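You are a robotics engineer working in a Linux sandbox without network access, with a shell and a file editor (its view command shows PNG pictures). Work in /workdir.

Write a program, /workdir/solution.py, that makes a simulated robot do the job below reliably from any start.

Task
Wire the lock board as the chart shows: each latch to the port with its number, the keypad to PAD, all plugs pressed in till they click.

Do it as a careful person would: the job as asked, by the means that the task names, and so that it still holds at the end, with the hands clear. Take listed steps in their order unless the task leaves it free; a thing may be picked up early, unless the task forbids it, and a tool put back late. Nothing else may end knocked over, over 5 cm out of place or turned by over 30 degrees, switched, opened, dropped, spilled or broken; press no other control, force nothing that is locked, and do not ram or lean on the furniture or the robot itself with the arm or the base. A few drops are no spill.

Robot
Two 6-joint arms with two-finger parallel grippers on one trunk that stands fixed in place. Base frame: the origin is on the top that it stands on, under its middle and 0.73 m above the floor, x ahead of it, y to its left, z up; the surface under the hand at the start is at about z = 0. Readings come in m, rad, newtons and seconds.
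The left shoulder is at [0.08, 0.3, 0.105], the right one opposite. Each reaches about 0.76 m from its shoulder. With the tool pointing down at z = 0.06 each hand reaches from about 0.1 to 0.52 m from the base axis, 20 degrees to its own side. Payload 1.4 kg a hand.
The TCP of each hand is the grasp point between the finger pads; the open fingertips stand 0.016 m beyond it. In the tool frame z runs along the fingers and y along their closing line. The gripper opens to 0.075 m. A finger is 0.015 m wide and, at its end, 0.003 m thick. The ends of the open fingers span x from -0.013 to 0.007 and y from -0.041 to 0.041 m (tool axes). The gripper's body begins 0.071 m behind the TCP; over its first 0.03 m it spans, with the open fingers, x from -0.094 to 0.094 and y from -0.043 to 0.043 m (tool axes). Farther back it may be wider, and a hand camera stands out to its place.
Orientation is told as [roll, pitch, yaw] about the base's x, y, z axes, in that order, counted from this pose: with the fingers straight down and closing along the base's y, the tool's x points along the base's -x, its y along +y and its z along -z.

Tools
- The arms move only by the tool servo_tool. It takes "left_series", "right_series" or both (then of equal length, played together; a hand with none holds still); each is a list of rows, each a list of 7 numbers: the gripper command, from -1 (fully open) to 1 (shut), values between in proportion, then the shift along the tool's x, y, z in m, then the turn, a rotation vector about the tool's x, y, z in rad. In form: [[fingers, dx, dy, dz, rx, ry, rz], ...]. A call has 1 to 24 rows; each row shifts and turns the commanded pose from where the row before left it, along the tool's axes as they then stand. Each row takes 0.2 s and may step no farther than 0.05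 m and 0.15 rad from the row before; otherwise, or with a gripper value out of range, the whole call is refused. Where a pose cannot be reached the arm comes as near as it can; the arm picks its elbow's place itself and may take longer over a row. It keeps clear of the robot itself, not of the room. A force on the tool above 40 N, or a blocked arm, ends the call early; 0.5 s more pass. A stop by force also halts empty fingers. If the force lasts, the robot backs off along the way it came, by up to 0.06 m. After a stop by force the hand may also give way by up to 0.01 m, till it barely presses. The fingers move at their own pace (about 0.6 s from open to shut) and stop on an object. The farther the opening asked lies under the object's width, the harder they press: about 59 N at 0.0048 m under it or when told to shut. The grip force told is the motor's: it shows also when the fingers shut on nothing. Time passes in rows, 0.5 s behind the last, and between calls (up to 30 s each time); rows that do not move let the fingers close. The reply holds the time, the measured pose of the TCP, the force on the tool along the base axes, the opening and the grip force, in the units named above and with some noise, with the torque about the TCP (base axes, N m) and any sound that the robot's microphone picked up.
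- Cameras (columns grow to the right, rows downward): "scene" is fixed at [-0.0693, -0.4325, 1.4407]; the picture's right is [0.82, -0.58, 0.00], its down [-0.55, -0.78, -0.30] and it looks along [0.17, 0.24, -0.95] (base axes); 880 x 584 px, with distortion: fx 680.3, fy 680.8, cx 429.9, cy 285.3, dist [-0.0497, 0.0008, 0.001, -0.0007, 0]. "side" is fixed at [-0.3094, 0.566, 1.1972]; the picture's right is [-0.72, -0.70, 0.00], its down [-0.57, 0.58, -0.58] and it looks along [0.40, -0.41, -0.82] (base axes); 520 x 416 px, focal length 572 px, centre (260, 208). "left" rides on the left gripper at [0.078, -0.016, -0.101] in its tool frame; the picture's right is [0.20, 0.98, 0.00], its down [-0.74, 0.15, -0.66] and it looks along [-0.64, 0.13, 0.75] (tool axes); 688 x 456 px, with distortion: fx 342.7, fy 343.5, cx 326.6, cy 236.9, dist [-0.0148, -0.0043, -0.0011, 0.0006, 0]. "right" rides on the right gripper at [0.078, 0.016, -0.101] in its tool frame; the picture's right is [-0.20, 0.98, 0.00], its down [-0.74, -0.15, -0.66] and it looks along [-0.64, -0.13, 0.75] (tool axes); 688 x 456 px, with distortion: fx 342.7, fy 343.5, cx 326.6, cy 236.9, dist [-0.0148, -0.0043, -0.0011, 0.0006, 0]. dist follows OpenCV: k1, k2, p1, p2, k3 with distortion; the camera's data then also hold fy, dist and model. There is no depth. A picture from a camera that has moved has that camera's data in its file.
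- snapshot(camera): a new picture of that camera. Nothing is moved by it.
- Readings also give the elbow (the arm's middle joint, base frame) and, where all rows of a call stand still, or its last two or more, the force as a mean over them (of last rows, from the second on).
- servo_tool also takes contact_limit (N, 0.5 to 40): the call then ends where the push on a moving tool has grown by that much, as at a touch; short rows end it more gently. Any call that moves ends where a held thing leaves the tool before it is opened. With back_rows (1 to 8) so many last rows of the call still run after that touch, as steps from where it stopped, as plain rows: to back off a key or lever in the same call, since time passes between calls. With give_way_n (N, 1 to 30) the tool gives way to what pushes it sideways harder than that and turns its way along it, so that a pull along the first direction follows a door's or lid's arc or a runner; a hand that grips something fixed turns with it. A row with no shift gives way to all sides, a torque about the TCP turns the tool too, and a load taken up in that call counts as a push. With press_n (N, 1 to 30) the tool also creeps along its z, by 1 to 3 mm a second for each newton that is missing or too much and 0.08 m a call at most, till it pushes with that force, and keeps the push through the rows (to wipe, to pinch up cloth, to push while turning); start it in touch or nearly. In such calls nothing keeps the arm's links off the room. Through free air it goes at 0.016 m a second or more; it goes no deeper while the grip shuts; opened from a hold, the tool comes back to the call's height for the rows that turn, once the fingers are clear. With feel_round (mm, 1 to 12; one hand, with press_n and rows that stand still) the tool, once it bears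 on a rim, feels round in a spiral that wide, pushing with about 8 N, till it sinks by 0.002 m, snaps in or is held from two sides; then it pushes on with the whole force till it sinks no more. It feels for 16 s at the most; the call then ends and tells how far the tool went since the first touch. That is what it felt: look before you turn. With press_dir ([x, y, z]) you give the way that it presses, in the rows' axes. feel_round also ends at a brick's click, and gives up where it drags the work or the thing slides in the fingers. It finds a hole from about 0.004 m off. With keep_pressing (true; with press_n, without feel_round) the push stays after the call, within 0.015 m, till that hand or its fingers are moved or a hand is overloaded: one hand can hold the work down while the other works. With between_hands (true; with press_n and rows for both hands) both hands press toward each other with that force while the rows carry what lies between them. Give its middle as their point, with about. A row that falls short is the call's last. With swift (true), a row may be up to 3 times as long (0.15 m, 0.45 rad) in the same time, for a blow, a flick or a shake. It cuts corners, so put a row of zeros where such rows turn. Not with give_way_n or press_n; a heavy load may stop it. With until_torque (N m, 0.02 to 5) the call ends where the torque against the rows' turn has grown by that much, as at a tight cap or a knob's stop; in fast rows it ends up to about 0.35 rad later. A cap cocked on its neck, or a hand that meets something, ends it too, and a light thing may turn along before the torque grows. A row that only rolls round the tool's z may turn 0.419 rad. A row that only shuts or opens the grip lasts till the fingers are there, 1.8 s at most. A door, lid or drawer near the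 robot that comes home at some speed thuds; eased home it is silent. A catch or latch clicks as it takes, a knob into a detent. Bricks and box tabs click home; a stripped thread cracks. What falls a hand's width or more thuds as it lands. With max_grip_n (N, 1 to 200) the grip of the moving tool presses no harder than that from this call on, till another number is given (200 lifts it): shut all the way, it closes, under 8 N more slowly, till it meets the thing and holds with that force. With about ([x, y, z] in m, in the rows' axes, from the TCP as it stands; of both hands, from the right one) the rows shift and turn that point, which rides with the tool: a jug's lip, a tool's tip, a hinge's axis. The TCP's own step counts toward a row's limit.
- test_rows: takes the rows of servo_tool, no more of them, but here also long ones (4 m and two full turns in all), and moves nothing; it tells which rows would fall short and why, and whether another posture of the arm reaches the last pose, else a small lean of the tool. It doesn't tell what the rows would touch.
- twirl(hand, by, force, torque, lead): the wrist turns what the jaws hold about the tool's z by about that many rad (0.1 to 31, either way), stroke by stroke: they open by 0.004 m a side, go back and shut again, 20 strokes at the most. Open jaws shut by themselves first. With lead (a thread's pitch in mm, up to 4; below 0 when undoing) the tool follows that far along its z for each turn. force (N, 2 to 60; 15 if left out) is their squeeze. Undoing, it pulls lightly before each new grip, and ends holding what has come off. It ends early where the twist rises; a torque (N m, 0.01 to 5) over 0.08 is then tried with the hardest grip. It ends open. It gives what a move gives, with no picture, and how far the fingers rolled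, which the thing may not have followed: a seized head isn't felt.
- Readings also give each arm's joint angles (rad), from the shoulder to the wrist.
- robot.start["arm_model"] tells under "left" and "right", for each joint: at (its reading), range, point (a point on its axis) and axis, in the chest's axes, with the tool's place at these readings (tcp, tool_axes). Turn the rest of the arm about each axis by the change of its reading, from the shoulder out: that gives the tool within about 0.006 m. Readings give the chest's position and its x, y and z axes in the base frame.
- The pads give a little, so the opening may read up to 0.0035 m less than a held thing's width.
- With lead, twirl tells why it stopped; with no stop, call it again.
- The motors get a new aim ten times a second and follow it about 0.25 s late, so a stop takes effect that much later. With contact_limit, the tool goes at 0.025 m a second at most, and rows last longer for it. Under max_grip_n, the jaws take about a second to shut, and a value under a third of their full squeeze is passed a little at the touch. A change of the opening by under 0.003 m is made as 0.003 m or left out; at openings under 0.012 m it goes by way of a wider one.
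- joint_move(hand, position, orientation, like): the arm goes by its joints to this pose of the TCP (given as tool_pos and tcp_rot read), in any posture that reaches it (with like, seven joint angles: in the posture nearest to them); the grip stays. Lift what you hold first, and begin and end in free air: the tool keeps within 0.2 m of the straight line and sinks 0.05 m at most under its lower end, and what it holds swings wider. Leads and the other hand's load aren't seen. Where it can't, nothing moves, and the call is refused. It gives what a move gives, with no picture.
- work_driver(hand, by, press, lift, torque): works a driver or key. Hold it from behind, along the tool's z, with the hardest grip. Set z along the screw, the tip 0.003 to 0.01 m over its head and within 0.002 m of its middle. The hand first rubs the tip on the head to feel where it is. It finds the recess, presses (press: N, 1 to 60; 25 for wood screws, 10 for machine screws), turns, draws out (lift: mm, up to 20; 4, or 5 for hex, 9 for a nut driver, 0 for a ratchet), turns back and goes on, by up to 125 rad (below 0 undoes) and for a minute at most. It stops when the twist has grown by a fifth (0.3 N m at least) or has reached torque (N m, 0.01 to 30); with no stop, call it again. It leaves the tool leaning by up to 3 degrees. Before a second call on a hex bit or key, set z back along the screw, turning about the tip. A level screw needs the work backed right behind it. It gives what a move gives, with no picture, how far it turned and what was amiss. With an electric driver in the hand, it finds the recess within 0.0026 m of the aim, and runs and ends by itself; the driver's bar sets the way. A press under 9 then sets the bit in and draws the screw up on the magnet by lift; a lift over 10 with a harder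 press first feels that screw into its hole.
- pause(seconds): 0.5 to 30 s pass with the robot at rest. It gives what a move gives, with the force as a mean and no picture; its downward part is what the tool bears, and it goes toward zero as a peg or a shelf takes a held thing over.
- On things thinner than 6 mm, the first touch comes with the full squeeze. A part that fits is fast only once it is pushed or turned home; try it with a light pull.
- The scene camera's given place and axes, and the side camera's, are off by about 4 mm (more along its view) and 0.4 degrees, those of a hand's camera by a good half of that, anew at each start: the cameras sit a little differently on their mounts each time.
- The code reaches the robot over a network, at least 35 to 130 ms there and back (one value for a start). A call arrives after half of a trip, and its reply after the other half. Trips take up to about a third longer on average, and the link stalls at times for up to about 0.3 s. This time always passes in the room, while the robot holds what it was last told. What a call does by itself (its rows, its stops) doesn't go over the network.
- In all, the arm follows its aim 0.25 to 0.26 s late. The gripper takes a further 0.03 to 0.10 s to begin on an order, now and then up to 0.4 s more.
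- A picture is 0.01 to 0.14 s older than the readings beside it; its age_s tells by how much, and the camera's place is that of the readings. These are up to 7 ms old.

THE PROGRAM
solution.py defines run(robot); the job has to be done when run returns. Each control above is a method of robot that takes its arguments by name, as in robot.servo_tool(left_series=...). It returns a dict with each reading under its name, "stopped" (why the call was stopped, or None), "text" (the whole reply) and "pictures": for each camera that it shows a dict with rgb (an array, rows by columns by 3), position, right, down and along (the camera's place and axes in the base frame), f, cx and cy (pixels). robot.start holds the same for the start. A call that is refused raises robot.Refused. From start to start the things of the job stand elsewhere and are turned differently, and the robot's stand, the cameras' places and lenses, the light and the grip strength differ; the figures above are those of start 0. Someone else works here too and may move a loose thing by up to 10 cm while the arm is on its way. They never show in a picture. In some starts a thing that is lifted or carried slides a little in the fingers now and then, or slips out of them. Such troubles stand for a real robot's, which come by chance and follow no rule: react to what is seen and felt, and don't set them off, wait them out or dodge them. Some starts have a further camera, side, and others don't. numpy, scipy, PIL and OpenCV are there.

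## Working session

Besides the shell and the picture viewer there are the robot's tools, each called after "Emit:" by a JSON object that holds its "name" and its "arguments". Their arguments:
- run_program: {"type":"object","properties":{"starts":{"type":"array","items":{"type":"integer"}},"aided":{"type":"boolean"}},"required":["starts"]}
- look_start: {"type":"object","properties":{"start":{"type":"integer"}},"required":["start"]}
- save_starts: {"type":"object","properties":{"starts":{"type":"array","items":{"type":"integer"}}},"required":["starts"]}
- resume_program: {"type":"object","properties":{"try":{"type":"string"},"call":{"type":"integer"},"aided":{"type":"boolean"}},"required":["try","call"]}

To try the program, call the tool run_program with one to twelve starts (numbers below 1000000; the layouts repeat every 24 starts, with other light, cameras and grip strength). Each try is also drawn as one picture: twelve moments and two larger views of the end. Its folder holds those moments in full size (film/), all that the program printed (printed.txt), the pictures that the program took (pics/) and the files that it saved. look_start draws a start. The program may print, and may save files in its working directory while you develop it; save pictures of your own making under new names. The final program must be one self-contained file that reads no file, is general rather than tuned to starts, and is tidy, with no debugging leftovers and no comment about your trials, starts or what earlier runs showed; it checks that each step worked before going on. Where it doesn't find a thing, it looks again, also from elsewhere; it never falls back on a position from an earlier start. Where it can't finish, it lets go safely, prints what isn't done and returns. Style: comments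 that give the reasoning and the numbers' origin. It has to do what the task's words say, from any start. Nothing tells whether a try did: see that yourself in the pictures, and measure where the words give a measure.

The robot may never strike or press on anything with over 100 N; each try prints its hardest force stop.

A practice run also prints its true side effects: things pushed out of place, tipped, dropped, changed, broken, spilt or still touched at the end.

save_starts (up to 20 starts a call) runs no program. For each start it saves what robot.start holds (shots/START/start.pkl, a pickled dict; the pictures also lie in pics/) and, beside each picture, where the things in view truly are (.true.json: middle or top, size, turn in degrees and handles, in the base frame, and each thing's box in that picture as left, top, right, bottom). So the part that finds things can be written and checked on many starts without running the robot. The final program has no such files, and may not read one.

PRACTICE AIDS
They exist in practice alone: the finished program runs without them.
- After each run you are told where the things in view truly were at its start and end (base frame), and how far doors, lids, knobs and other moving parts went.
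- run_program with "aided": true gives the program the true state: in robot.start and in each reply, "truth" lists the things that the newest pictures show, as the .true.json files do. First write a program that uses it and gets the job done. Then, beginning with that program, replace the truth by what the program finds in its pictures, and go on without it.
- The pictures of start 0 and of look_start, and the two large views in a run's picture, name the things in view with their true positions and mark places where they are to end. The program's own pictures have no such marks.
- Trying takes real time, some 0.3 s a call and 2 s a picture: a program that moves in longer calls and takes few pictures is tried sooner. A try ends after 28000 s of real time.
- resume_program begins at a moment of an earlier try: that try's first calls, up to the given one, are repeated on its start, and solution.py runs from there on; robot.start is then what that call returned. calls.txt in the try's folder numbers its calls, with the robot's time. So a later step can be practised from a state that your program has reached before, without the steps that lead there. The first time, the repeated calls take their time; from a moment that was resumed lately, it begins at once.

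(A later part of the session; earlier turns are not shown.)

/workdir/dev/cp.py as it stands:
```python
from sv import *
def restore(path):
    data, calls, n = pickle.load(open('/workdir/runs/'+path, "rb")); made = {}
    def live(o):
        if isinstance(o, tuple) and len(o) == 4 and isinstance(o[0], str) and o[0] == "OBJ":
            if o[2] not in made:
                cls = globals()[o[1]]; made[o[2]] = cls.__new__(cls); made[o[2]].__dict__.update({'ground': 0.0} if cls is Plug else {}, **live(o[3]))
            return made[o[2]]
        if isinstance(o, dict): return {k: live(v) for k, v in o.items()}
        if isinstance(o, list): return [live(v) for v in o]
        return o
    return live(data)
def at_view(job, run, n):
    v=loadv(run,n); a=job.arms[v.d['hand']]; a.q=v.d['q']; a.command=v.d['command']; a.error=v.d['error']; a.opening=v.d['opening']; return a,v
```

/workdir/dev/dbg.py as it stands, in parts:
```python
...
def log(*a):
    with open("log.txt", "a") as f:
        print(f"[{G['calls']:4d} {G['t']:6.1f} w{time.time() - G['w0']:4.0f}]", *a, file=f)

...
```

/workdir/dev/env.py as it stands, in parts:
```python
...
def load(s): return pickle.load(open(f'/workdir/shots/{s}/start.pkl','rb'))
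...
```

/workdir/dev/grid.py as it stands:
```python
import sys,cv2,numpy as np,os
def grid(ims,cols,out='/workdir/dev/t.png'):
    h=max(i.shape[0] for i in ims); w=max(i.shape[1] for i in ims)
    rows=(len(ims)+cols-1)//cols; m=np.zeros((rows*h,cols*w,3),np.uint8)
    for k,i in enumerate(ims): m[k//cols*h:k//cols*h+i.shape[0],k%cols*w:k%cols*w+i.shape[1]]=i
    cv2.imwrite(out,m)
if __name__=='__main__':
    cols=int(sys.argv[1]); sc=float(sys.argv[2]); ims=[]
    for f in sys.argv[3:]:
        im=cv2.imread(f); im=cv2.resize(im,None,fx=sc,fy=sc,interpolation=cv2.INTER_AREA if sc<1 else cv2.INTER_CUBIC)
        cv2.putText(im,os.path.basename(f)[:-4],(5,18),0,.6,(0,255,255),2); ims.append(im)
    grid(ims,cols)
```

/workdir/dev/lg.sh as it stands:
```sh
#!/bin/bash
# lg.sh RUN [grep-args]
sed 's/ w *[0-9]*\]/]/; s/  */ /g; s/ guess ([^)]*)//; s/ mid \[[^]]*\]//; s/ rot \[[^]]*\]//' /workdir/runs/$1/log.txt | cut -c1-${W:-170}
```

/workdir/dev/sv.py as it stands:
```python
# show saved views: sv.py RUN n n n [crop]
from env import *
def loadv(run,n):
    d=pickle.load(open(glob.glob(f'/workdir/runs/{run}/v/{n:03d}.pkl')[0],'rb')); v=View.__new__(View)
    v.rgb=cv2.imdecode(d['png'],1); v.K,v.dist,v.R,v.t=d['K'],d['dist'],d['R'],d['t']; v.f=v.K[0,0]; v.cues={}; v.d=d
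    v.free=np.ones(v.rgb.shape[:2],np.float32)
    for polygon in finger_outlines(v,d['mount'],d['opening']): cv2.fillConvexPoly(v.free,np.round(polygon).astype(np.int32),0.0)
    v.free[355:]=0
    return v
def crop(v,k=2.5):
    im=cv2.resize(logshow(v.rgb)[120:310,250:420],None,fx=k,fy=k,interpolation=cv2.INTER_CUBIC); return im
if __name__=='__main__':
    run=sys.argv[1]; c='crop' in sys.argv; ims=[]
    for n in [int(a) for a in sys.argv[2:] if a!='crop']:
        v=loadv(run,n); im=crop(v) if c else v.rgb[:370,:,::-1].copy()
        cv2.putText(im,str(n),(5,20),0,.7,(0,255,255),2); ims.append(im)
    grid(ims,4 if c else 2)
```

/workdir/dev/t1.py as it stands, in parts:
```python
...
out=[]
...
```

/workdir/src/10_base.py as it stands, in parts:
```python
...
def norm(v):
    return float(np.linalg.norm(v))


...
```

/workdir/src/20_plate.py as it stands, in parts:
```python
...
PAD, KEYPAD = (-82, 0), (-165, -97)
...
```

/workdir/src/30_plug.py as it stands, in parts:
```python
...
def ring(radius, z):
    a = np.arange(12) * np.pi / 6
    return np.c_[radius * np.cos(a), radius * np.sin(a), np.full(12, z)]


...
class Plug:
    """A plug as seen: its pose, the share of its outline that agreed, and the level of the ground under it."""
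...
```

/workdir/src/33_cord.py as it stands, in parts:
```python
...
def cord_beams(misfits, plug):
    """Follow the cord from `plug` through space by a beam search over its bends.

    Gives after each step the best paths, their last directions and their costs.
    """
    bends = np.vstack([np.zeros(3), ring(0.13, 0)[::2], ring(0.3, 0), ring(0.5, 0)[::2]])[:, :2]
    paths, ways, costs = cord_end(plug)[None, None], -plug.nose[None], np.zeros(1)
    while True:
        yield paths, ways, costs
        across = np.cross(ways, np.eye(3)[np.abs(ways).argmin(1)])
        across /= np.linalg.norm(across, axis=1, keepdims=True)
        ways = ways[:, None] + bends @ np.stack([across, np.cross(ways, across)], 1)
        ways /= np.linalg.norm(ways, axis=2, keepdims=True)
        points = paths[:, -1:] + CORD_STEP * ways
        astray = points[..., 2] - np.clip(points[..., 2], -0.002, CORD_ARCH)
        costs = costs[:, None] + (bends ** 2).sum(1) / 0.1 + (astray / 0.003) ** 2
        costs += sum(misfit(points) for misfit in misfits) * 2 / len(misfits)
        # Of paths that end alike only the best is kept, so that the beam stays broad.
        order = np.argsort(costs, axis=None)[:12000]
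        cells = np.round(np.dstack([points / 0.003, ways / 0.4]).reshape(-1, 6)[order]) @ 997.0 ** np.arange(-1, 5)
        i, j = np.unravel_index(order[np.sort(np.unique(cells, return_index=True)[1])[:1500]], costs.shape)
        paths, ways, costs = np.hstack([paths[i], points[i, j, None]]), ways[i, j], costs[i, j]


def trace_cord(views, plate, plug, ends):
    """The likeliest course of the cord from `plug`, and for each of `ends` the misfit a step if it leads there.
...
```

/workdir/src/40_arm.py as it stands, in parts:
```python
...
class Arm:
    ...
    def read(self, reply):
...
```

View /workdir/dev/t.png

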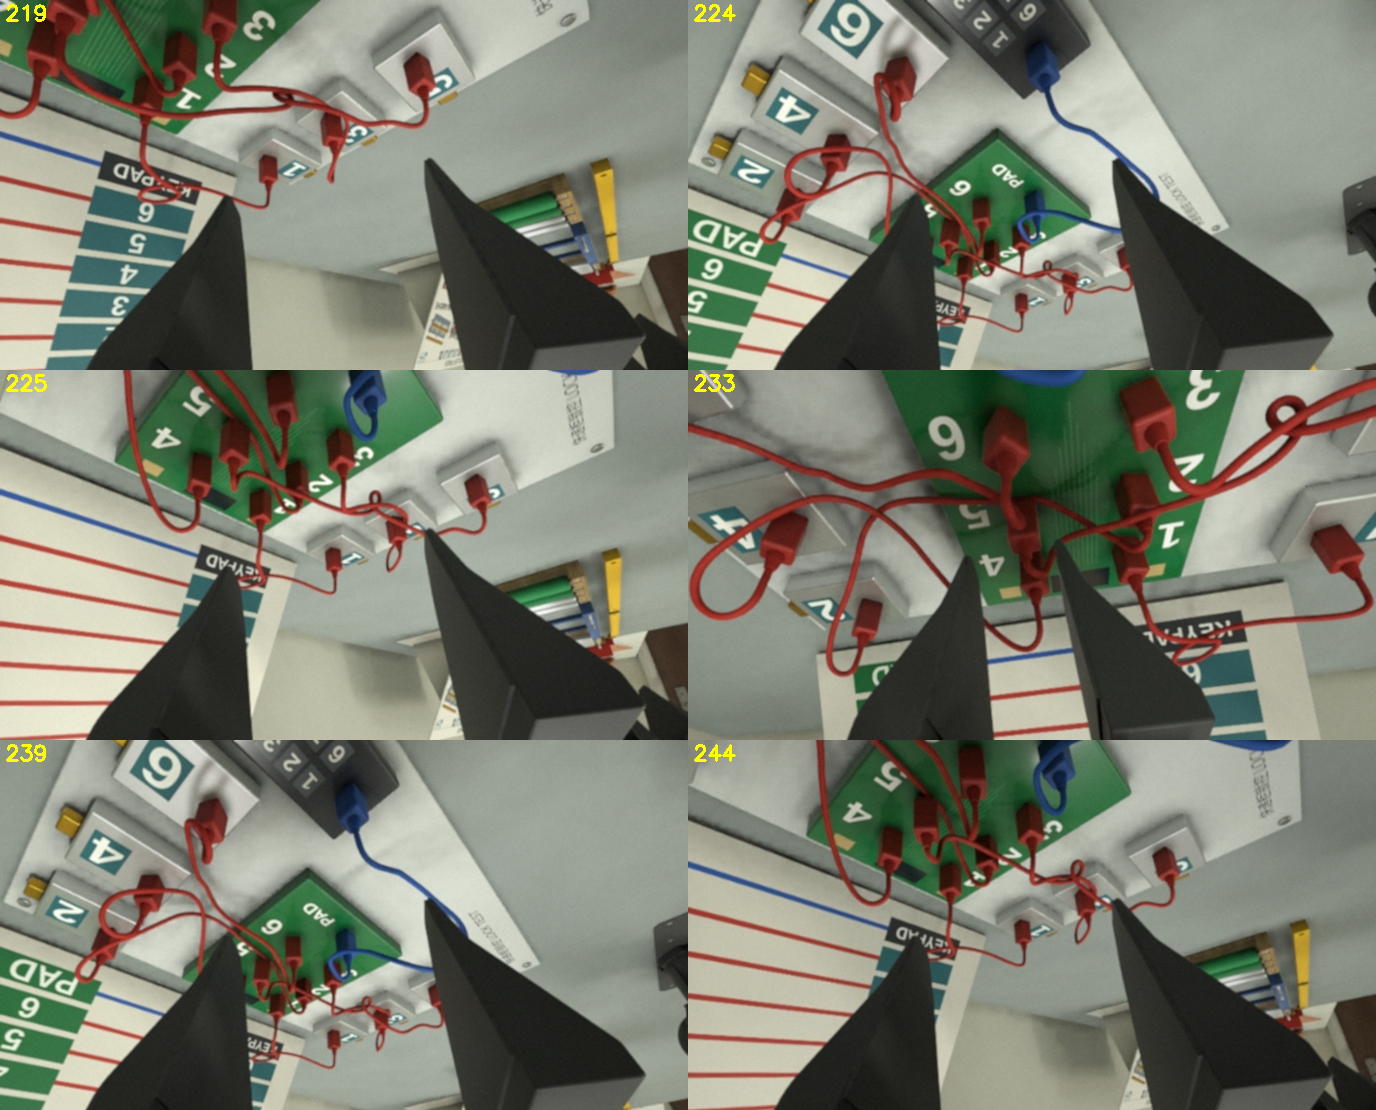

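```bash
cd /workdir/dev; cat > e.py <<'E'
from sv import *
ims=[]
for n,(x,y,w,h) in [(233,(280,0,408,270)),(219,(100,0,408,270)),(244,(180,0,408,270)),(222,(280,0,408,270))]:
    v=loadv('043_start92',n); im=cv2.resize(v.rgb[y:y+h,x:x+w,::-1],None,fx=1.8,fy=1.8,interpolation=cv2.INTER_CUBIC); cv2.putText(im,str(n),(5,20),0,.7,(0,255,255),2); ims.append(im)
grid(ims,2)
E
python3 e.py; cd ..; W=170 dev/lg.sh 043_start92 | grep "CONNECT\|RECOVER\|!! .*stopped s\|pop\|LAYING\|END\|RAISED\|INSERT\|TURN" | tail -60
```

```text
[ 235 364.3] === CONNECT red latch 2 port 2
[ 251 389.1] TURN (x-1.1 y-0.1 z9.9 a55) -> 25 at [ 48. -132. 18.] way [ 0. -1. 0.] tilts [-20. -20.]
[ 267 409.5] INSERT latch 2 (x-6.8 y-0.4 z14.0 a40) facing 135
[ 278 426.6] === CONNECT red port 2 latch 2
[ 283 435.2] END r[ -51.3 -245.8 9.8] hd-145 tl84 y0.1 q0.83
[ 292 447.6] TURN (x9.3 y-0.3 z11.3 a79) -> 25 at [ -32. -132. 18.] way [ 0. -1. 0.] tilts [-26.6 -20. ]
[ 308 465.4] INSERT port 2 (x0.0 y-0.2 z22.2 a28) facing 165
[ 319 482.1] === CONNECT red latch 4 port 4
[ 328 498.3] TURN (x0.5 y-0.1 z10.5 a57) -> 25 at [ -32. -132. 18.] way [ 0. -1. 0.] tilts [-20. -20.]
[ 342 516.9] INSERT latch 4 (x-5.4 y-0.3 z13.7 a34) facing 135
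[ 353 534.7] === CONNECT red port 4 latch 4
[ 358 543.0] END r[ -82.5 -257.3 9.6] hd-171 tl90 y1.0 q0.72
[ 368 557.8] TURN (x9.2 y-0.1 z11.9 a77 n) -> 25 at [ -84. -132. 18.] way [ 0. -1. 0.] tilts [-24.9 -20. ]
[ 379 572.1] INSERT port 4 (x3.9 y-0.4 z19.4 a43 n) facing 195
[ 390 588.0] === CONNECT red latch 6 port 6
[ 402 602.3] TURN (x-2.3 y-0.3 z11.5 a-78) -> 5 at [ -80.5 -202. 18. ] way [0. 1. 0.] tilts [ 25.6 -10. ]
[ 422 626.0] INSERT latch 6 (x10.3 y-0.2 z12.3 a6) facing 150
[ 433 643.6] === CONNECT red port 6 latch 6
[ 437 648.3] END r[ -51.8 -269.2 8.9] hd-29 tl90 y1.0 q0.87
[ 447 667.9] TURN (x6.0 y-0.5 z11.3 a79 n) -> 15 at [ -35.5 -202. 18. ] way [0. 1. 0.] tilts [-27.1 -10. ]
[ 459 686.4] INSERT port 6 (x-0.4 y-0.5 z19.4 a40 n) facing 150
[ 470 702.2] === CONNECT red latch 1 port 1
[ 508 761.8] TURN (x1.1 y0.1 z9.8 a75) -> 25 at [ 88. 180. 18.] way [-1. 0. 0.] tilts [-23.5 -20. ]
[ 530 784.1] INSERT latch 1 (x-8.1 y-0.1 z13.4 a25) facing 195
[ 541 797.7] === CONNECT red port 1 latch 1
[ 545 803.9] END r[106.7 259.3 8.7] hd109 tl90 y1.0 q0.92
[ 555 821.7] TURN (x3.1 y0.3 z9.1 a95 n) -> 25 at [ -4. 132. 18.] way [0. 1. 0.] tilts [-42.6 -20. ]
[ 572 840.6] INSERT port 1 (x-6.0 y0.1 z16.4 a40 n) facing 165
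[ 587 862.5] === CONNECT red latch 3 port 3
[ 597 879.9] TURN (x2.2 y0.2 z11.9 a63) -> 25 at [-32. 132. 18.] way [0. 1. 0.] tilts [-20. -20.]
[ 613 901.8] INSERT latch 3 (x-5.0 y0.1 z15.1 a21) facing 210
[ 624 919.2] === CONNECT red port 3 latch 3
[ 629 928.0] END r[-37.7 228. 11.7] hd123 tl71 y0.9 q0.90
[ 646 948.8] TURN (x7.0 y0.2 z8.1 a75) -> 25 at [-84. 132. 18.] way [0. 1. 0.] tilts [-22.6 -20. ]
[ 659 962.9] INSERT port 3 (x-2.3 y0.3 z19.4 a37) facing 195
[ 670 979.5] === CONNECT red latch 5 port 5
[ 680 997.2] TURN (x7.1 y0.2 z13.9 a69) -> 25 at [-112. 132. 18.] way [0. 1. 0.] tilts [-20. -20.]
[ 690 1011.8] INSERT latch 5 (x2.5 y0.2 z18.0 a35) facing 195
[ 701 1028.4] === CONNECT red port 5 latch 5
[ 705 1034.9] END r[-166.2 226.9 9.3] hd139 tl89 y0.0 q0.84
[ 716 1054.7] TURN (x3.9 y-0.4 z12.0 a68 n) -> 25 at [-80. 70. 18.] way [ 0. -1. 0.] tilts [-20. -20.]
[ 730 1071.8] INSERT port 5 (x-4.7 y-0.3 z16.5 a23 n) facing 270
[ 747 1095.7] === CONNECT inspect
[ 753 1101.2] RAISED {'port 6': np.float64(1.3), 'port 5': np.float64(1.8)}
[ 753 1101.2] === CONNECT press port 6
[ 767 1120.6] === CONNECT press port 5
[ 782 1138.8] === CONNECT inspect
[ 786 1143.1] RAISED {'port 6': np.float64(1.2), 'port 5': np.float64(1.6)}
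[ 786 1143.1] === CONNECT press port 6
[ 796 1159.0] !! servo_tool heard pop stopped None
[ 798 1159.7] INSERT port 6 (x-2.2 y0.2 z7.0 a12) facing 225
[ 812 1177.8] === CONNECT press port 5
[ 822 1190.0] !! servo_tool heard pop stopped None
[ 824 1190.9] INSERT port 5 (x-2.6 y-0.2 z7.8 a21) facing 225
[ 836 1209.4] === CONNECT inspect
[ 840 1213.0] RAISED {'port 5': np.float64(3.3)}
[ 840 1213.0] === CONNECT press port 5
[ 854 1229.5] === CONNECT inspect
[ 858 1232.8] RAISED {'port 5': np.float64(4.1)}
[ 859 1237.2] END seated ['keypad', 'PAD', 'latch 2', 'port 2', 'latch 4', 'port 4', 'latch 6', 'latch 1', 'port 1', 'latch 3', 'port 3', 'latch 5', 'port 6', 'port 5']
```

View /workdir/dev/t.png

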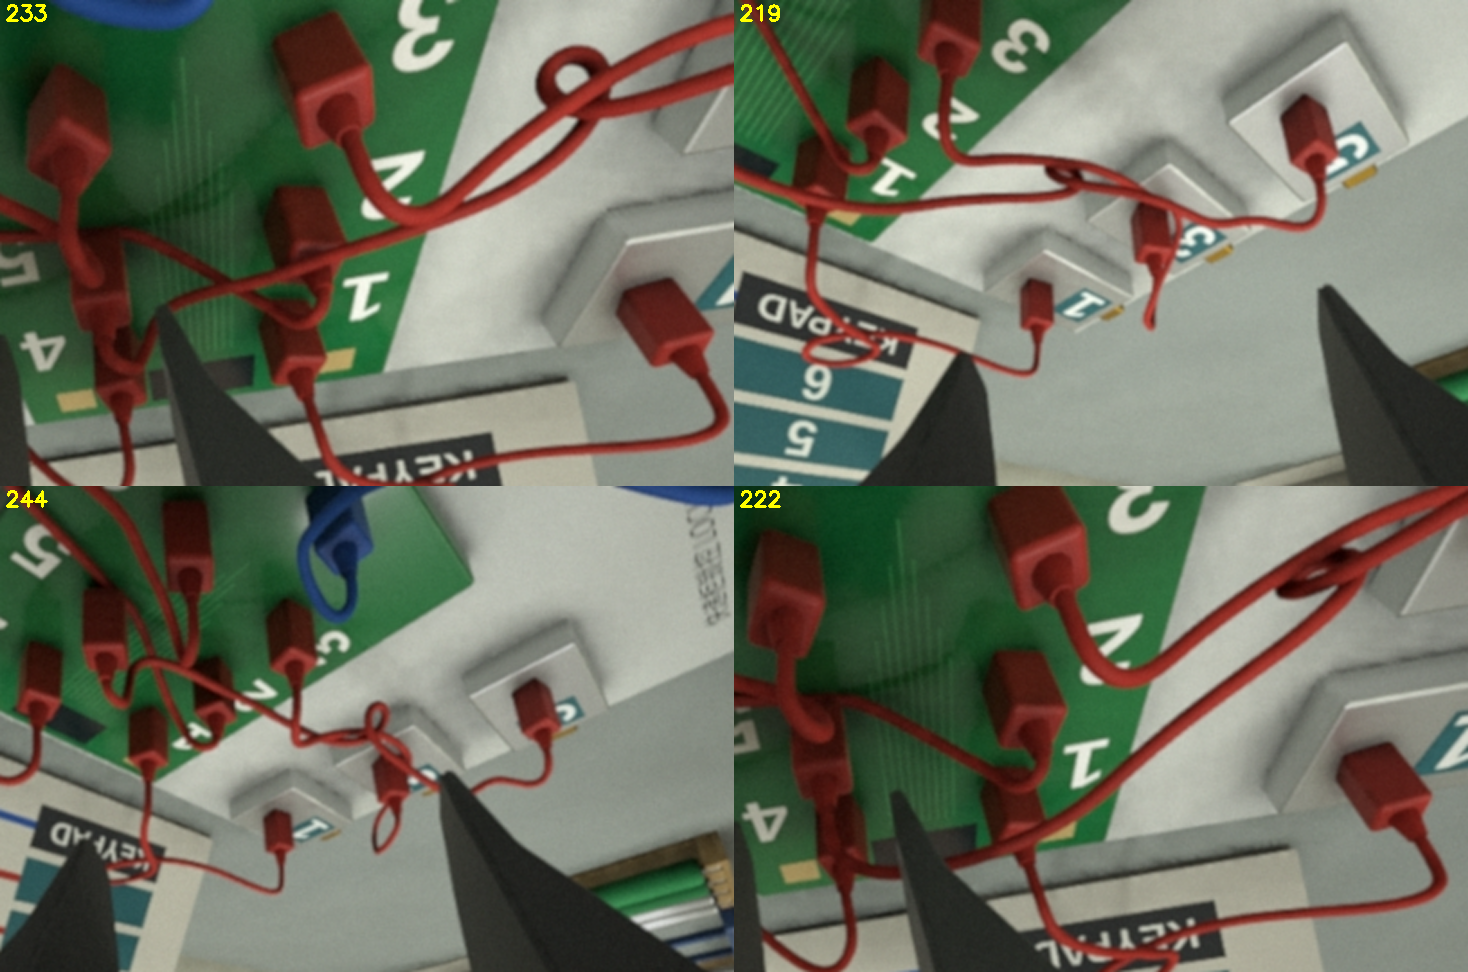

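```bash
cd /workdir/dev; cat leads.py; python3 leads.py 039 041 043 | cut -c1-210
```

```text
# one line per lead with trouble: sequence of events
import re,glob,sys,collections
tot=collections.Counter()
for f in sorted(sum([glob.glob(f'/workdir/runs/{a}*/log.txt') for a in sys.argv[1:]],[])):
    ev=collections.defaultdict(list); call={}
    for b in re.split(r'(?m)^(?=.*=== CONNECT)',open(f).read())[1:]:
        m=re.match(r'\[ *(\d+) .*=== CONNECT (red|blue) (latch \d|port \d|PAD|keypad) ',b)
        if not m: continue
        k=m[3][-1] if m[2]=='red' else 'b'; call.setdefault(k,m[1])
        e=re.search(r'  END [rb]\[ *(\S+) +(\S+) ',b); s=''
        if 'END None' in b: s='None'
        elif e: s=f'({float(e[1]):.0f},{float(e[2]):.0f})'
        if 'LAYOUT' in b:
            c=re.search(r'best of 1: (\S+)',b); s+='LO'+(f'[{c[1]}]' if e and c else '')
        elif 'LAYING [' in b: s+='L'
        l=re.search(r'LAYING \[ *(\S+) +(\S+) ',b)
        if l: s+=f'>{float(l[1]):.0f},{float(l[2]):.0f}'
        if b.count('pop')>('LAYOUT' in b): s+='POP'
        r=re.search(r'RECOVER.*Setback: (.*)',b)
        if r:
            t=r[1]; s+='!'+next((n for n,w in (('grip','hold no'),('gone','no longer'),('click','click'),('asheld','as it is held'),('aslies','as it lies'),('left','left the tool'),('force','force on'),('reach','reach'),('sits','sits badly'),('holds','holds the')) if w in t),t)
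            tot[s.split('!')[1]]+=1
        ev[k].append(s or '.')
    for k,v in ev.items():
        tot['leads']+=1; tot['first L' if v[0].startswith('L') else 'first drag']+=1
        if len(v)>2:
            tot['trouble L' if v[0].startswith('L') else 'trouble drag']+=1
            print(f[14:25].replace('_start','/'),k,call[k],' '.join(v)[:210])
print(tot)
039/49 b 3 !force . (-127,-223)
039/49 2 139 !asheld . (25,-226)
039/49 4 358 L>-80,-270 (-77,-290)!asheld (-78,-230)!left (-73,-229)LO[16.1]>-80,-270 LO>-80,-270 (-6,-230)POP (28,-88)!aslies (27,-89)LO[17.1]>-140,-50!force !grip !grip !gone . (5,-249)
039/49 3 1041 !left . (-121,286)LO[14.6]>-40,270!grip (-121,289)
039/50 2 98 . (54,-256)LO[13.6]>0,-310 (36,-311)
039/50 4 234 . (-197,-216)!grip (-198,-211)
039/50 1 409 . (40,230)LO[17.0]>-80,270 (-27,275)
039/51 b 3 !reach !the right arm was stopped: stopped in row 7 (right hand): the arm was blocked (forearm on something outside); the commanded pose is now the measured one !force !the right arm was stopped: sto
039/51 6 676 . (28,-227)!gone (15,-230)POP (-82,-95)
039/51 5 1003 . (58,284)!click (41,265)
039/52 b 3 !the right arm was stopped: stopped in row 18 (right hand): the arm was blocked (forearm on something outside); the commanded pose is now the measured one !holds !the right arm was stopped: stopped i
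039/52 4 348 . (43,-225)!reach (11,-245)
039/52 6 441 . (-37,-321)LO[13.6]>-180,-250 (-153,-282)
039/52 5 752 . (72,279)!click (37,240)LO[14.0]>-160,290 (-122,334)
039/54 b 3 . (-123,-228)LO[inf]>-160,50 (-120,59)!aslies (-119,61)!click LO>-160,50!grip (-149,55)!asheld (-149,90)!grip (-128,103)!force LO>-200,10!grip (-128,104)
039/54 2 297 . (-14,-235)LO[13.2]>-40,-310 (-11,-329)
039/54 3 717 . (-187,214) (-165,138)!grip (-158,140)!grip LO>-160,50 (-167,-14)
039/54 5 801 POP!holds . (20,287)LO[14.1]>-160,290 (-149,314)!holds (-117,272)!holds LO>-160,290 (-141,239)
039/55 b 3 . (-63,-204)LO[21.5]>-160,50 (-67,18)!left (-19,97)!left LO>-160,50 (-149,-41)
039/55 5 674 . (32,303)LO[13.8]>-160,290 (-162,347)
039/56 b 3 . (-42,-224)!grip (-40,-224)LO[13.5]>-160,50 (-124,41)
039/59 6 268 . (-135,-234)!asheld (-102,-241)
039/60 b 3 . (-4,-226)LO[inf]>-160,50 (-133,110)!click (-127,88)
039/60 2 224 . (-6,-244)LO[15.2]>-40,-310 (2,-283)
039/64 6 259 . (-121,-237)!asheld (-10,-248)
039/64 3 604 . (-52,230)!asheld (-39,215)
039/64 5 786 . (-118,232)!grip (-117,232)LO[16.7]>-100,270 (-65,262)
039/66 b 3 . (-187,-304)!click NoneLO>-260,-30 (-218,-41)
039/68 b 3 !sits . (1,-212)
039/68 4 189 !asheld !left . (-100,-242)
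039/68 6 416 . (8,-101)!asheld (-2,-105)!holds (8,43)!gone LO>-60,-290 (-24,-306)
041/27 b 3 . (-115,-228)LO[21.3]>-160,50 (-212,-72)
041/27 6 303 . (37,-228)!aslies (37,-231)!gone (38,-232)LO[15.2]>-180,-250 LO>-180,-250 (-141,-280)
041/27 5 630 . (57,284)!left (9,15)!gone (-55,100)
041/28 2 119 . (4,-122)LO[13.6]>-20,-270 (-1,-275)
041/28 4 230 !grip . (21,-193)LO[inf]>-140,-290 (-117,-308)
041/33 4 190 . (-197,-216)!grip (-196,-215)!asheld (-179,-212)
041/33 3 484 . (47,262)!aslies (47,263)!aslies (47,262)LO[13.3]>-60,270 LO>-60,270 (-54,262)
041/37 b 3 . (-190,-210)LO[13.8]>-160,50 (-123,25)
041/37 2 129 . (-6,-235) (13,15)
041/37 4 212 . (-196,-253)!reach (-176,-245)
041/37 6 315 . (61,-248)POP (-129,-22)!grip (-127,-18)
041/39 2 93 . (110,-281)LO[13.2]>-40,-270 (-27,-283)
041/39 6 280 !aslies . (-103,-242)
041/41 4 211 !gone . (-146,-259)
041/41 3 489 . (-195,216) (-126,58)!force (-126,57)!force LO>-60,270 (13,230)
041/43 4 200 . (-16,-228)!gone (-20,-231)LO[15.4]>-80,-270!click . (16,-252)
041/44 4 184 . (-61,-232)!aslies (102,-255)
041/44 6 336 !gone !aslies . (2,-222)
041/44 5 625 . (-136,231)!asheld (-138,237)!grip (-130,224)
041/45 2 99 . (31,-241)LO[13.8]>40,-270 (96,-285)
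041/45 4 204 . (-62,-277)!click (-10,-231)LO[17.4]>-60,-270 (-27,-295)
041/45 5 667 . (32,287)LO[13.8]>-160,290 (-164,317)
041/46 4 166 !force . (-100,-236)!grip (-97,-241)
041/46 5 524 . (14,282)LO[13.5]>-160,290!force . (-136,208)!force (-145,210)!force LO>-160,270 (-93,233)!left (-92,270)!click (-96,275)!gone LO>-160,290 (-109,279)
041/47 2 100 !reach . (6,-247)
041/47 3 476 . (-198,222)!grip (-197,217)!grip (-196,217)!grip LO>-80,270 (-31,326)
041/48 b 3 . (-133,-322)LO[14.0]>-260,30 (-188,56)
041/48 6 316 . (-7,-233)!grip (6,-275)
041/48 5 595 . (71,234)LO[13.0]>-100,270 (-27,240)
043/70 2 87 . (40,-213)LO[16.7]>0,-270 (25,-300)
043/70 6 324 !gone . NoneLO>-180,-250 NoneLO>-160,-250 (-123,-225)!grip LO>-260,-230 NoneLO>-260,-230 NoneLO>-240,-270!grip NoneLO>-240,-270!grip . LO>-240,-270 NoneLO>-260,-230 NoneLO>-260,-230!grip NoneLO>-26
043/72 3 439 . (-120,225)LO[13.2]>-160,50 (-120,27)!grip (-112,24)LO[inf]>-60,270 LO>-160,50 (-141,18)
043/72 5 643 . (60,231)POP!click !gone !gone !gone !gone !gone !gone !gone !gone !gone !gone !gone . NoneLO>-140,90POP NoneLO>-140,90!force
043/73 b 3 . (-125,-225)LO[16.4]>-160,50 (-95,93)
043/73 6 286 . (-57,-168)LO[inf]>-180,-250!grip L>-180,-250 (-163,-247)
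043/73 3 553 !gone . (29,237)
043/73 5 647 !gone !reach !reach !grip !gone !gone !aslies !gone !gone !gone !gone !reach !gone !gone
043/74 2 96 L>0,-310 (-19,-314)LO[14.0]>0,-310 (45,-345)
043/74 4 240 . (36,-249) (29,-73)
043/74 6 344 !asheld . (-68,-241)
043/77 6 300 . (-18,-275) (-60,-84)!gone (-45,-83)LO[13.4]>-160,-10 LO>-160,-10 NoneLO>-180,90 (-83,-85)!grip (-94,-93)!holds LO>-180,90 (-118,74)!sits (-133,69)
043/77 5 565 . (101,258)LO[13.2]>-240,230 (-209,263)POP
043/78 b 3 . (-138,-205)LO[21.4]>-160,50 (-122,41)!click (-120,34)
043/78 2 206 . (-20,-234)LO[13.8]>-40,-310 (-11,-327)
043/78 3 598 . (-194,216)!grip (-194,215)!grip (-194,216)LO[14.5]>-140,270 LO>-140,270!grip . (-2,169)!gone NoneLO>-60,270 (1,304)!gone LO>-60,270 (-18,339)!reach (-11,343)!grip (2,355)!left LO>-140,270
043/79 2 95 !asheld . (-38,-223)
043/79 4 231 . (-1,-253)LO[22.7]>-80,-270 (-28,-254)
043/79 1 457 . (46,231)!asheld (37,230)
043/80 b 3 . (-76,-223)!aslies (-76,-223)
043/83 b 3 !reach . (-178,-297)!click (-186,-255)!asheld (-181,-255)
043/88 5 576 . (-113,233)!grip (-111,233)LO[15.7]>-100,270 (-45,249)
043/90 b 3 . (-179,-329)LO[16.0]>-260,-30 (-242,12)
043/90 5 541 . (-103,279)!click (-80,247)
043/92 b 3 . (-42,-241)!grip (-36,-249)LO[16.4]>-260,-30 (-241,8)!click LO>-260,-30 (-245,-4)
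Counter({'leads': 248, 'first drag': 234, 'trouble drag': 83, 'grip': 34, 'gone': 34, 'click': 17, 'asheld': 15, 'first L': 14, 'force': 12, 'reach': 12, 'aslies': 10, 'left': 8, 'holds': 7, 'trouble L': 2, 'si
```

```bash
cd /workdir/dev; cat > costs.py <<'E'
import re,glob,sys,collections
import numpy as np
rows=[]; lay=[]
for f in sorted(sum([glob.glob(f'/workdir/runs/{a}*/log.txt') for a in sys.argv[1:]],[])):
    aim=None
    for b in re.split(r'(?m)^(?=.*=== CONNECT)',open(f).read())[1:]:
        m=re.match(r'\[ *(\d+) .*=== CONNECT (red|blue) (latch \d|port \d|PAD|keypad) ',b)
        if not m: continue
        e=re.search(r'  END [rb]\[ *(\S+) +(\S+) +(\S+)\] hd(\S+) tl(\S+)',b)
        if e and aim: lay.append((m[3],*aim,float(e[1]),float(e[2]),float(e[3]),float(e[5]),float(re.search(r'best of 1: (\S+)',b)[1])))
        if e and 'LAYOUT' not in b:
            c=re.search(r'best of 1: (\S+)',b)
            r=re.search(r'RECOVER.*Setback: (.*)',b)
            rows.append((float(c[1]),bool(r) or 'pop' in b,aim is not None))
        l=re.search(r'LAYING \[ *(\S+) +(\S+) ',b)
        aim=(float(l[1]),float(l[2])) if l and 'RECOVER' not in b else None
        if 'LAYING None' in b: print(f,'no laying',m[3])
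a=np.array(rows)
for lo,hi in [(0,8),(8,9),(9,10),(10,11),(11,12),(12,13),(13,16),(16,30)]:
    for L in (0,1):
        s=a[(a[:,0]>=lo)&(a[:,0]<hi)&(a[:,2]==L)]; print(lo,hi,'laid' if L else 'drag',len(s),int(s[:,1].sum()),end='   |  ')
    print()
for r in sorted(lay): print(r[0],r[1:3],'->',r[3:6],'tl',r[6],'cost',r[7],'off %.0f'%np.hypot(r[1]-r[3],r[2]-r[4]))
E
python3 costs.py 039 041 043
```

```text
0 8 drag 17 4   |  0 8 laid 7 2   |  
8 9 drag 39 12   |  8 9 laid 14 1   |  
9 10 drag 47 11   |  9 10 laid 16 3   |  
10 11 drag 55 10   |  10 11 laid 10 1   |  
11 12 drag 40 9   |  11 12 laid 7 4   |  
12 13 drag 38 13   |  12 13 laid 2 1   |  
13 16 drag 1 1   |  13 16 laid 8 3   |  
16 30 drag 1 1   |  16 30 laid 0 0   |  
PAD (-260.0, -30.0) -> (-245.4, -4.4, 7.8) tl 90.0 cost 8.7 off 29
PAD (-260.0, -30.0) -> (-241.7, 12.3, 8.7) tl 90.0 cost 8.6 off 46
PAD (-260.0, -30.0) -> (-218.1, -41.4, 7.7) tl 90.0 cost 9.7 off 43
PAD (-260.0, 30.0) -> (-188.4, 56.4, 8.7) tl 90.0 cost 8.5 off 76
PAD (-160.0, 50.0) -> (-212.2, -72.3, 10.1) tl 82.0 cost 9.6 off 133
PAD (-160.0, 50.0) -> (-158.6, 121.9, 9.6) tl 91.0 cost 7.9 off 72
PAD (-160.0, 50.0) -> (-149.2, -41.1, 10.3) tl 89.0 cost 7.3 off 92
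PAD (-160.0, 50.0) -> (-132.7, 110.2, 9.7) tl 91.0 cost 7.6 off 66
PAD (-160.0, 50.0) -> (-132.5, 109.5, 7.6) tl 90.0 cost 9.0 off 66
PAD (-160.0, 50.0) -> (-123.5, 40.8, 13.3) tl 82.0 cost 8.0 off 38
PAD (-160.0, 50.0) -> (-123.2, 24.8, 10.6) tl 89.0 cost 9.5 off 45
PAD (-160.0, 50.0) -> (-121.7, 41.1, 12.9) tl 79.0 cost 9.0 off 39
PAD (-160.0, 50.0) -> (-119.7, 59.3, 15.1) tl 125.0 cost 15.2 off 41
PAD (-160.0, 50.0) -> (-95.4, 93.3, 13.8) tl 77.0 cost 7.8 off 78
PAD (-160.0, 50.0) -> (-90.1, 100.3, 10.5) tl 89.0 cost 7.6 off 86
PAD (-160.0, 50.0) -> (-67.3, 18.3, 25.1) tl 90.0 cost 7.4 off 98
latch 3 (-160.0, 50.0) -> (-166.7, -14.0, 7.9) tl 90.0 cost 9.8 off 64
latch 6 (-180.0, 90.0) -> (-118.2, 74.1, 11.6) tl 87.0 cost 11.2 off 64
latch 6 (-180.0, 90.0) -> (-83.0, -85.3, 14.5) tl 66.0 cost 11.5 off 200
port 1 (-80.0, 270.0) -> (-80.3, 261.6, 7.9) tl 90.0 cost 10.0 off 8
port 1 (-80.0, 270.0) -> (-27.3, 274.7, 8.1) tl 90.0 cost 9.3 off 53
port 1 (-20.0, 270.0) -> (-11.8, 267.5, 7.3) tl 90.0 cost 10.4 off 9
port 1 (-20.0, 270.0) -> (-0.7, 293.3, 7.7) tl 90.0 cost 11.0 off 30
port 2 (-40.0, -310.0) -> (-11.3, -327.2, 8.4) tl 91.0 cost 14.0 off 33
port 2 (-40.0, -310.0) -> (-10.9, -328.9, 8.4) tl 90.0 cost 14.0 off 35
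port 2 (-40.0, -310.0) -> (2.5, -282.9, 7.1) tl 89.0 cost 15.2 off 50
port 2 (-40.0, -270.0) -> (-27.2, -283.3, 5.7) tl 90.0 cost 10.6 off 18
port 2 (-20.0, -270.0) -> (-0.8, -274.9, 8.4) tl 90.0 cost 10.0 off 20
port 2 (0.0, -310.0) -> (-18.8, -314.1, 5.4) tl 90.0 cost 14.0 off 19
port 2 (0.0, -310.0) -> (36.5, -311.3, 8.5) tl 88.0 cost 11.1 off 37
port 2 (0.0, -310.0) -> (45.0, -345.0, 9.3) tl 89.0 cost 13.1 off 57
port 2 (40.0, -270.0) -> (96.3, -285.4, 9.7) tl 90.0 cost 12.7 off 58
port 3 (-160.0, 50.0) -> (-140.8, 17.8, 13.4) tl 90.0 cost 8.6 off 37
port 3 (-160.0, 50.0) -> (-120.5, 26.6, 9.3) tl 90.0 cost 14.1 off 46
port 3 (-80.0, 270.0) -> (-31.1, 326.1, 8.5) tl 90.0 cost 8.6 off 74
port 3 (-60.0, 270.0) -> (-53.8, 262.4, 7.5) tl 90.0 cost 8.3 off 10
port 3 (-60.0, 270.0) -> (-17.8, 338.7, 10.3) tl 89.0 cost 8.5 off 81
port 3 (-60.0, 270.0) -> (0.7, 303.8, 14.6) tl 115.0 cost 15.1 off 69
port 3 (-60.0, 270.0) -> (13.2, 230.3, 11.7) tl 91.0 cost 8.8 off 83
port 4 (-160.0, -250.0) -> (-120.2, -275.6, 8.5) tl 90.0 cost 10.0 off 47
port 4 (-140.0, -290.0) -> (-116.7, -308.2, 9.6) tl 89.0 cost 9.9 off 30
port 4 (-80.0, -270.0) -> (-76.9, -290.4, 8.3) tl 89.0 cost 12.5 off 21
port 4 (-80.0, -270.0) -> (-28.5, -254.0, 9.8) tl 82.0 cost 7.9 off 54
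port 4 (-80.0, -270.0) -> (-6.3, -230.3, 10.3) tl 82.0 cost 11.8 off 84
port 4 (-60.0, -270.0) -> (-27.2, -294.9, 8.6) tl 90.0 cost 14.0 off 41
port 5 (-240.0, 230.0) -> (-208.6, 263.1, 9.5) tl 90.0 cost 9.6 off 46
port 5 (-160.0, 270.0) -> (-93.3, 233.4, 8.5) tl 90.0 cost 11.5 off 76
port 5 (-160.0, 290.0) -> (-190.6, 277.4, 7.3) tl 89.0 cost 9.6 off 33
port 5 (-160.0, 290.0) -> (-164.2, 317.2, 9.3) tl 90.0 cost 9.9 off 28
port 5 (-160.0, 290.0) -> (-148.6, 313.5, 8.5) tl 90.0 cost 10.3 off 26
port 5 (-160.0, 290.0) -> (-140.7, 239.2, 9.9) tl 78.0 cost 8.9 off 54
port 5 (-160.0, 290.0) -> (-121.9, 333.9, 8.6) tl 90.0 cost 10.0 off 58
port 5 (-160.0, 290.0) -> (-109.2, 279.2, 6.6) tl 90.0 cost 10.2 off 52
port 5 (-100.0, 270.0) -> (-64.7, 262.4, 7.3) tl 90.0 cost 10.2 off 36
port 5 (-100.0, 270.0) -> (-44.6, 249.2, 8.9) tl 90.0 cost 9.5 off 59
port 5 (-100.0, 270.0) -> (-26.6, 240.1, 8.9) tl 90.0 cost 11.1 off 79
port 6 (-180.0, -250.0) -> (-162.8, -246.6, 6.8) tl 89.0 cost 9.1 off 18
port 6 (-180.0, -250.0) -> (-153.1, -282.3, 8.7) tl 90.0 cost 8.3 off 42
port 6 (-180.0, -250.0) -> (-149.9, -248.2, 9.2) tl 90.0 cost 8.7 off 30
port 6 (-180.0, -250.0) -> (-145.4, -242.0, 8.3) tl 90.0 cost 9.4 off 36
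port 6 (-180.0, -250.0) -> (-141.3, -280.3, 11.4) tl 77.0 cost 10.9 off 49
port 6 (-180.0, -250.0) -> (-137.5, -240.1, 10.4) tl 83.0 cost 9.2 off 44
port 6 (-180.0, -250.0) -> (-129.8, -244.9, 11.5) tl 76.0 cost 8.2 off 50
port 6 (-160.0, -250.0) -> (-122.9, -225.3, 12.1) tl 89.0 cost 9.7 off 45
port 6 (-60.0, -290.0) -> (-24.5, -306.1, 7.8) tl 90.0 cost 8.7 off 39
```

```bash
cd /workdir/dev; cat cordset.py cordsim.py env.py; ls -la *.pkl; ls ../runs | tail -40 | tr '\n' ' '; df -h /workdir | tail -1
```

```text
# replay follow_cord's looks: candidates and views per trace call
import sys,glob,re
from cp import *
out=[]
for run in sys.argv[2:]:
    L=open(f'/workdir/runs/{run}/log.txt').read()
    for b in re.split(r'(?m)^(?=.*=== CONNECT)',L)[1:]:
        m=re.match(r'\[ *(\d+) .*=== CONNECT (red|blue) (latch \d|port \d|PAD|keypad) (latch \d|port \d|PAD|keypad)',b)
        if not m or '  END ' not in b or 'END seated' in b.split('  END ')[0]: continue
        head,tail=b.split('  END ',1)
        e=re.match(r'[rb]\[([^\]]*)\]',tail)
        job=restore(f'{run}/cp{int(m[1]):04d}.pkl')
        if m[4] not in job.room.seated: continue
        anchor=job.room.seated[m[4]]
        end=job.room.plate.point(*(np.array(e[1].split(),float)-[0,0,18])) if e else None
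        vs=[int(x) for x in re.findall(r' v(\d+) ',head)]
        stale=list(job.room.loose); steps=[]
        for n in vs:
            v=loadv(run,n); job.remember(v,anchor.kind,anchor.place,0.36)
            steps.append((n,[(p.kind,p.pose,p.quality,p in stale) for p in job.room.loose if p.kind==anchor.kind and norm(p.place-anchor.place)<0.34]))
        out.append(dict(run=run,call=int(m[1]),anchor=(anchor.kind,anchor.pose),source=anchor.source,plate=(*job.room.plate.origin[:2],job.room.plate.yaw),end=end,steps=steps,
            spares=[p.place for p in job.spares if p.kind==anchor.kind],socket=m[3],tries=job.tries[m[3]],spots=[p for k,p in job.spots if k==anchor.kind]))
pickle.dump(out,open(sys.argv[1],'wb')); print(len(out))
# replay follow_cord with the recorded views
import sys,re
from cp import *
S=pickle.load(open(sys.argv[1],'rb'))
class Out(Exception): pass
for s in S:
    job=restore(f"{s['run']}/cp{s['call']:04d}.pkl"); seq=iter(s['steps']); used=[0]
    def look_at(*a):
        n=next(seq,None)
        if n is None: raise Out
        used[0]+=1; return loadv(s['run'],n[0])
    job.look_at=look_at
    anchor=[p for p in job.room.seated.values() if norm(p.place-s['anchor'][1][1])<0.001][0]
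    try:
        e=job.follow_cord(anchor); r='none' if e is None else 'same' if s['end'] is not None and norm(e.place-s['end'])<0.015 else 'OTHER'
    except Out: r='more'
    print(r,len(s['steps']),used[0],s['run'],s['call'],s['socket'],flush=True)
import glob,json,pickle,time,sys
for _f in sorted(glob.glob('/workdir/src/[0-8]*.py')): exec(compile(open(_f).read(),_f,'exec'))
np.set_printoptions(precision=4,suppress=True,linewidth=200)
from grid import grid
def load(s): return pickle.load(open(f'/workdir/shots/{s}/start.pkl','rb'))
def loadview(f):
    c=json.load(open(f[:-4]+'.json')); c['rgb']=cv2.imread(f)[:,:,::-1].copy(); return View(c)
def drawplug(view,kind,pose,im,k=1,o=(0,0)):
    s=SHAPE[kind]
    for P,col in((s.body,(0,255,0)),(s.sleeve,(255,255,0)),(s.nose,(0,255,255))):
        cv2.polylines(im,[(((outline_of(view,P,pose)-o+.5)*k-.5)*8).astype(np.int32)],True,col,1,cv2.LINE_AA,3)
def loadkept(f):
    d=pickle.load(open(f,'rb')); v=View.__new__(View)
    v.rgb,v.K,v.dist,v.R,v.t=d['rgb'],d['K'],d['dist'],d['R'],d['t']; v.free=d['free'].astype(np.float32); v.f=v.K[0,0]; v.cues={}; v.extra=d['extra']
    return v
def logshow(rgb):
    g=np.log(rgb[...,::-1].astype(np.float32)+4)-np.log(4); return np.clip(g/np.log(55)*255,0,255).astype(np.uint8)
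D=np.degrees; Rd=np.radians
def scatter(x,y,title='',lim=None,size=(420,300),cols=None):
    im=np.full((size[1],size[0],3),255,np.uint8)
    x0,x1,y0,y1=lim or (min(x),max(x),min(y),max(y))
    P=lambda a,b:(int((a-x0)/(x1-x0)*size[0]),int((y1-b)/(y1-y0)*size[1]))
    st=lambda r:10**np.floor(np.log10(r/2.01))/2*(1 if r/10**np.floor(np.log10(r/2.01))<8 else 2)
    for a in np.arange(np.ceil(x0/st(x1-x0)),x1/st(x1-x0))*st(x1-x0): cv2.line(im,P(a,y0),P(a,y1),(150,)*3 if abs(a)<1e-9 else (225,)*3); cv2.putText(im,f'{a:g}',(P(a,0)[0]+1,size[1]-3),0,.35,(0,0,0))
    for b in np.arange(np.ceil(y0/st(y1-y0)),y1/st(y1-y0))*st(y1-y0): cv2.line(im,P(x0,b),P(x1,b),(150,)*3 if abs(b)<1e-9 else (225,)*3); cv2.putText(im,f'{b:g}',(2,P(0,b)[1]-2),0,.35,(0,0,0))
    for i,(a,b) in enumerate(zip(x,y)): cv2.circle(im,P(a,b),2,cols[i] if cols else (200,0,0),-1)
    cv2.putText(im,title,(40,15),0,.5,(0,0,200)); cv2.rectangle(im,(0,0),(size[0]-1,size[1]-1),(0,0,0)); return im
-rw-r--r-- 1 agent agent 707416 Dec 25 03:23 ca.pkl
-rw-r--r-- 1 agent agent   6651 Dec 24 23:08 cases.pkl
-rw-r--r-- 1 agent agent 897328 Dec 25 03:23 cb.pkl
-rw-r--r-- 1 agent agent  25020 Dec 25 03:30 ea.pkl
-rw-r--r-- 1 agent agent  25043 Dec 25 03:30 eb.pkl
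-rw-r--r-- 1 agent agent    278 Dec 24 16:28 frame.pkl
-rw-r--r-- 1 agent agent  51132 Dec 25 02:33 ra.pkl
-rw-r--r-- 1 agent agent  40545 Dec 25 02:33 rb.pkl
-rw-r--r-- 1 agent agent 310649 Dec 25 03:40 rise3_0.pkl
-rw-r--r-- 1 agent agent 473546 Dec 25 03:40 rise3_1.pkl
-rw-r--r-- 1 agent agent 116952 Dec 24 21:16 self2.pkl
-rw-r--r-- 1 agent agent   8450 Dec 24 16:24 sfm.pkl
038_start38 038_start42 039_start49 039_start50 039_start51 039_start52 039_start54 039_start55 039_start56 039_start59 039_start60 039_start64 039_start66 039_start68 040_start59 041_start27 041_start28 041_start33 041_start37 041_start39 041_start41 041_start43 041_start44 041_start45 041_start46 041_start47 041_start48 042_start44 043_start70 043_start72 043_start73 043_start74 043_start77 043_start78 043_start79 043_start80 043_start83 043_start88 043_start90 043_start92 /dev/vda        252G   17G   65G  21% /
```

```bash
cd /workdir/dev; cat cp.py; (python3 cordset.py cc.pkl 043_start70 043_start72 043_start73 043_start74 043_start77 043_start79 > cc.out 2>&1 &) ; time python3 cordset.py cd.pkl 043_start78 043_start80 043_start83 043_start88 043_start90 043_start92; sleep 20; cat cc.out
```

```text
from sv import *
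def restore(path):
    data, calls, n = pickle.load(open('/workdir/runs/'+path, "rb")); made = {}
    def live(o):
        if isinstance(o, tuple) and len(o) == 4 and isinstance(o[0], str) and o[0] == "OBJ":
            if o[2] not in made:
                cls = globals()[o[1]]; made[o[2]] = cls.__new__(cls); made[o[2]].__dict__.update({'ground': 0.0} if cls is Plug else {}, **live(o[3]))
            return made[o[2]]
        if isinstance(o, dict): return {k: live(v) for k, v in o.items()}
        if isinstance(o, list): return [live(v) for v in o]
        return o
    return live(data)
def at_view(job, run, n):
    v=loadv(run,n); a=job.arms[v.d['hand']]; a.q=v.d['q']; a.command=v.d['command']; a.error=v.d['error']; a.opening=v.d['opening']; return a,v
62
real	0m54.701s
user	0m53.801s
sys	0m0.289s
```

```bash
cd /workdir/dev; sleep 45; cat cc.out; cat > cordexp.py <<'E'
# misfit of the true end and of the two nearest other plugs, for variants of the beam search
import sys
from cp import *
src=open('/workdir/src/33_cord.py').read()
VAR={'old':src,
 'sharp':src.replace("ring(0.5, 0)[::2]])","ring(0.5, 0)[::2], ring(0.9, 0)[1::2]])").replace("(bends ** 2).sum(1) / 0.1","2.5 * np.log1p((bends ** 2).sum(1) / 0.15)"),
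}
name=sys.argv[1]; exec(VAR[name])
S=sum([pickle.load(open(f,'rb')) for f in sys.argv[2:]],[]); out=[]
for s in S:
    if len(s['steps'])<2: continue
    kind,pose=s['anchor']; anchor=Plug(kind,pose); plate=restore(f"{s['run']}/cp{s['call']:04d}.pkl").room.plate
    views=[loadv(s['run'],n) for n,_ in s['steps'][:2]]
    plugs=[Plug(k,p,q) for k,p,q,st in s['steps'][1][1]]
    true=[p for p in plugs if s['end'] is not None and norm(p.place-s['end'])<0.015][:1]
    rest=sorted([p for p in plugs if p not in true],key=lambda p:norm(p.place-anchor.place))[:2]
    _,m=trace_cord(views,plate,anchor,true+rest)
    out.append((s['run'],s['call'],len(true),m))
pickle.dump(out,open(f'exp_{name}.pkl','wb'))
E
(python3 cordexp.py old cc.pkl cd.pkl &); time python3 cordexp.py sharp cc.pkl cd.pkl
```

```text
66
real	2m38.861s
user	2m34.327s
sys	0m2.475s
```

```bash
cd /workdir/dev; sleep 5; cat > e.py <<'E'
import pickle,numpy as np
np.set_printoptions(precision=2,suppress=True,linewidth=200)
A=pickle.load(open('exp_old.pkl','rb')); B=pickle.load(open('exp_sharp.pkl','rb'))
for n,X in (('old',A),('sharp',B)):
    t=np.array([x[3][0] for x in X if x[2]]); f=np.array([m for x in X for m in x[3][x[2]:] if x[2]])
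    print(n,len(t),'true',np.percentile(t,[10,50,75,90,95,100]),len(f),'false',np.percentile(f,[0,2,5,10,25,50]))
for a,b in zip(A,B):
    if not a[2] or a[3][0]>1.1 or min(b[3][1:]+[9])<1.5: print(a[:3],np.array(a[3]),np.array(b[3]))
E
python3 e.py
```

```text
old 111 true [ 0.27  0.44  0.64  0.96  1.42 19.9 ] 122 false [ 0.53  0.73  0.89  1.3   4.77 21.49]
sharp 111 true [ 0.36  0.54  0.78  1.2   3.39 19.53] 122 false [ 0.62  0.89  1.03  1.39  3.83 24.94]
('043_start70', 276, 1) [0.35 4.76 2.4 ] [0.44 1.03 2.73]
('043_start70', 367, 0) [0.65] [0.8]
('043_start70', 409, 0) [0.49] [0.55]
('043_start70', 495, 0) [0.47] [0.55]
('043_start70', 537, 0) [8.84] [9.53]
('043_start70', 561, 0) [9.27] [9.53]
('043_start70', 662, 0) [0.8] [0.91]
('043_start70', 704, 0) [0.86] [0.89]
('043_start70', 729, 0) [5.91] [6.02]
('043_start72', 52, 1) [19.9] [19.53]
('043_start72', 291, 1) [  1.46 146.53] [  1.79 119.05]
('043_start72', 1005, 0) [186.48] [205.43]
('043_start72', 1074, 0) [ 0.57 31.24] [ 0.63 66.08]
('043_start73', 246, 1) [0.32 6.6  1.25] [0.4  5.55 1.39]
('043_start73', 511, 1) [0.34 2.39 0.53] [0.42 2.34 0.62]
('043_start74', 149, 1) [0.26 0.68 0.66] [0.34 0.83 0.78]
('043_start74', 185, 0) [10.02  6.8 ] [0.84 1.96]
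('043_start74', 585, 1) [0.39 0.88 0.81] [0.5  1.03 2.3 ]
('043_start74', 791, 1) [1.48] [1.6]
('043_start77', 723, 0) [] []
('043_start77', 794, 0) [1.71] [1.65]
('043_start77', 861, 0) [] []
('043_start79', 47, 1) [5.07] [4.69]
('043_start78', 387, 1) [0.4  0.87 0.88] [0.48 1.02 0.97]
('043_start78', 634, 1) [0.56 6.56 5.5 ] [0.57 1.3  2.12]
('043_start78', 649, 1) [0.53 1.62 2.91] [0.6  1.39 2.37]
('043_start78', 664, 1) [0.53 6.46 5.48] [0.55 1.13 2.25]
('043_start78', 765, 0) [26.16 20.49] [26.46 21.31]
('043_start78', 847, 0) [1.45 1.78] [1.53 1.97]
('043_start78', 872, 1) [1.39 1.35 1.7 ] [1.68 1.55 2.16]
('043_start78', 887, 0) [1.34 1.3 ] [18.93 25.28]
('043_start80', 234, 1) [0.22 1.29 1.62] [0.31 1.45 1.62]
('043_start80', 503, 1) [0.29 0.97 3.12] [0.36 0.97 3.23]
('043_start83', 50, 1) [10.75] [0.7]
('043_start83', 140, 1) [1.16] [1.48]
('043_start83', 433, 1) [2.17] [3.34]
('043_start92', 175, 1) [1.01 1.16] [1.07 1.16]
('043_start92', 278, 1) [0.36 0.99 2.94] [0.47 1.11 3.49]
```

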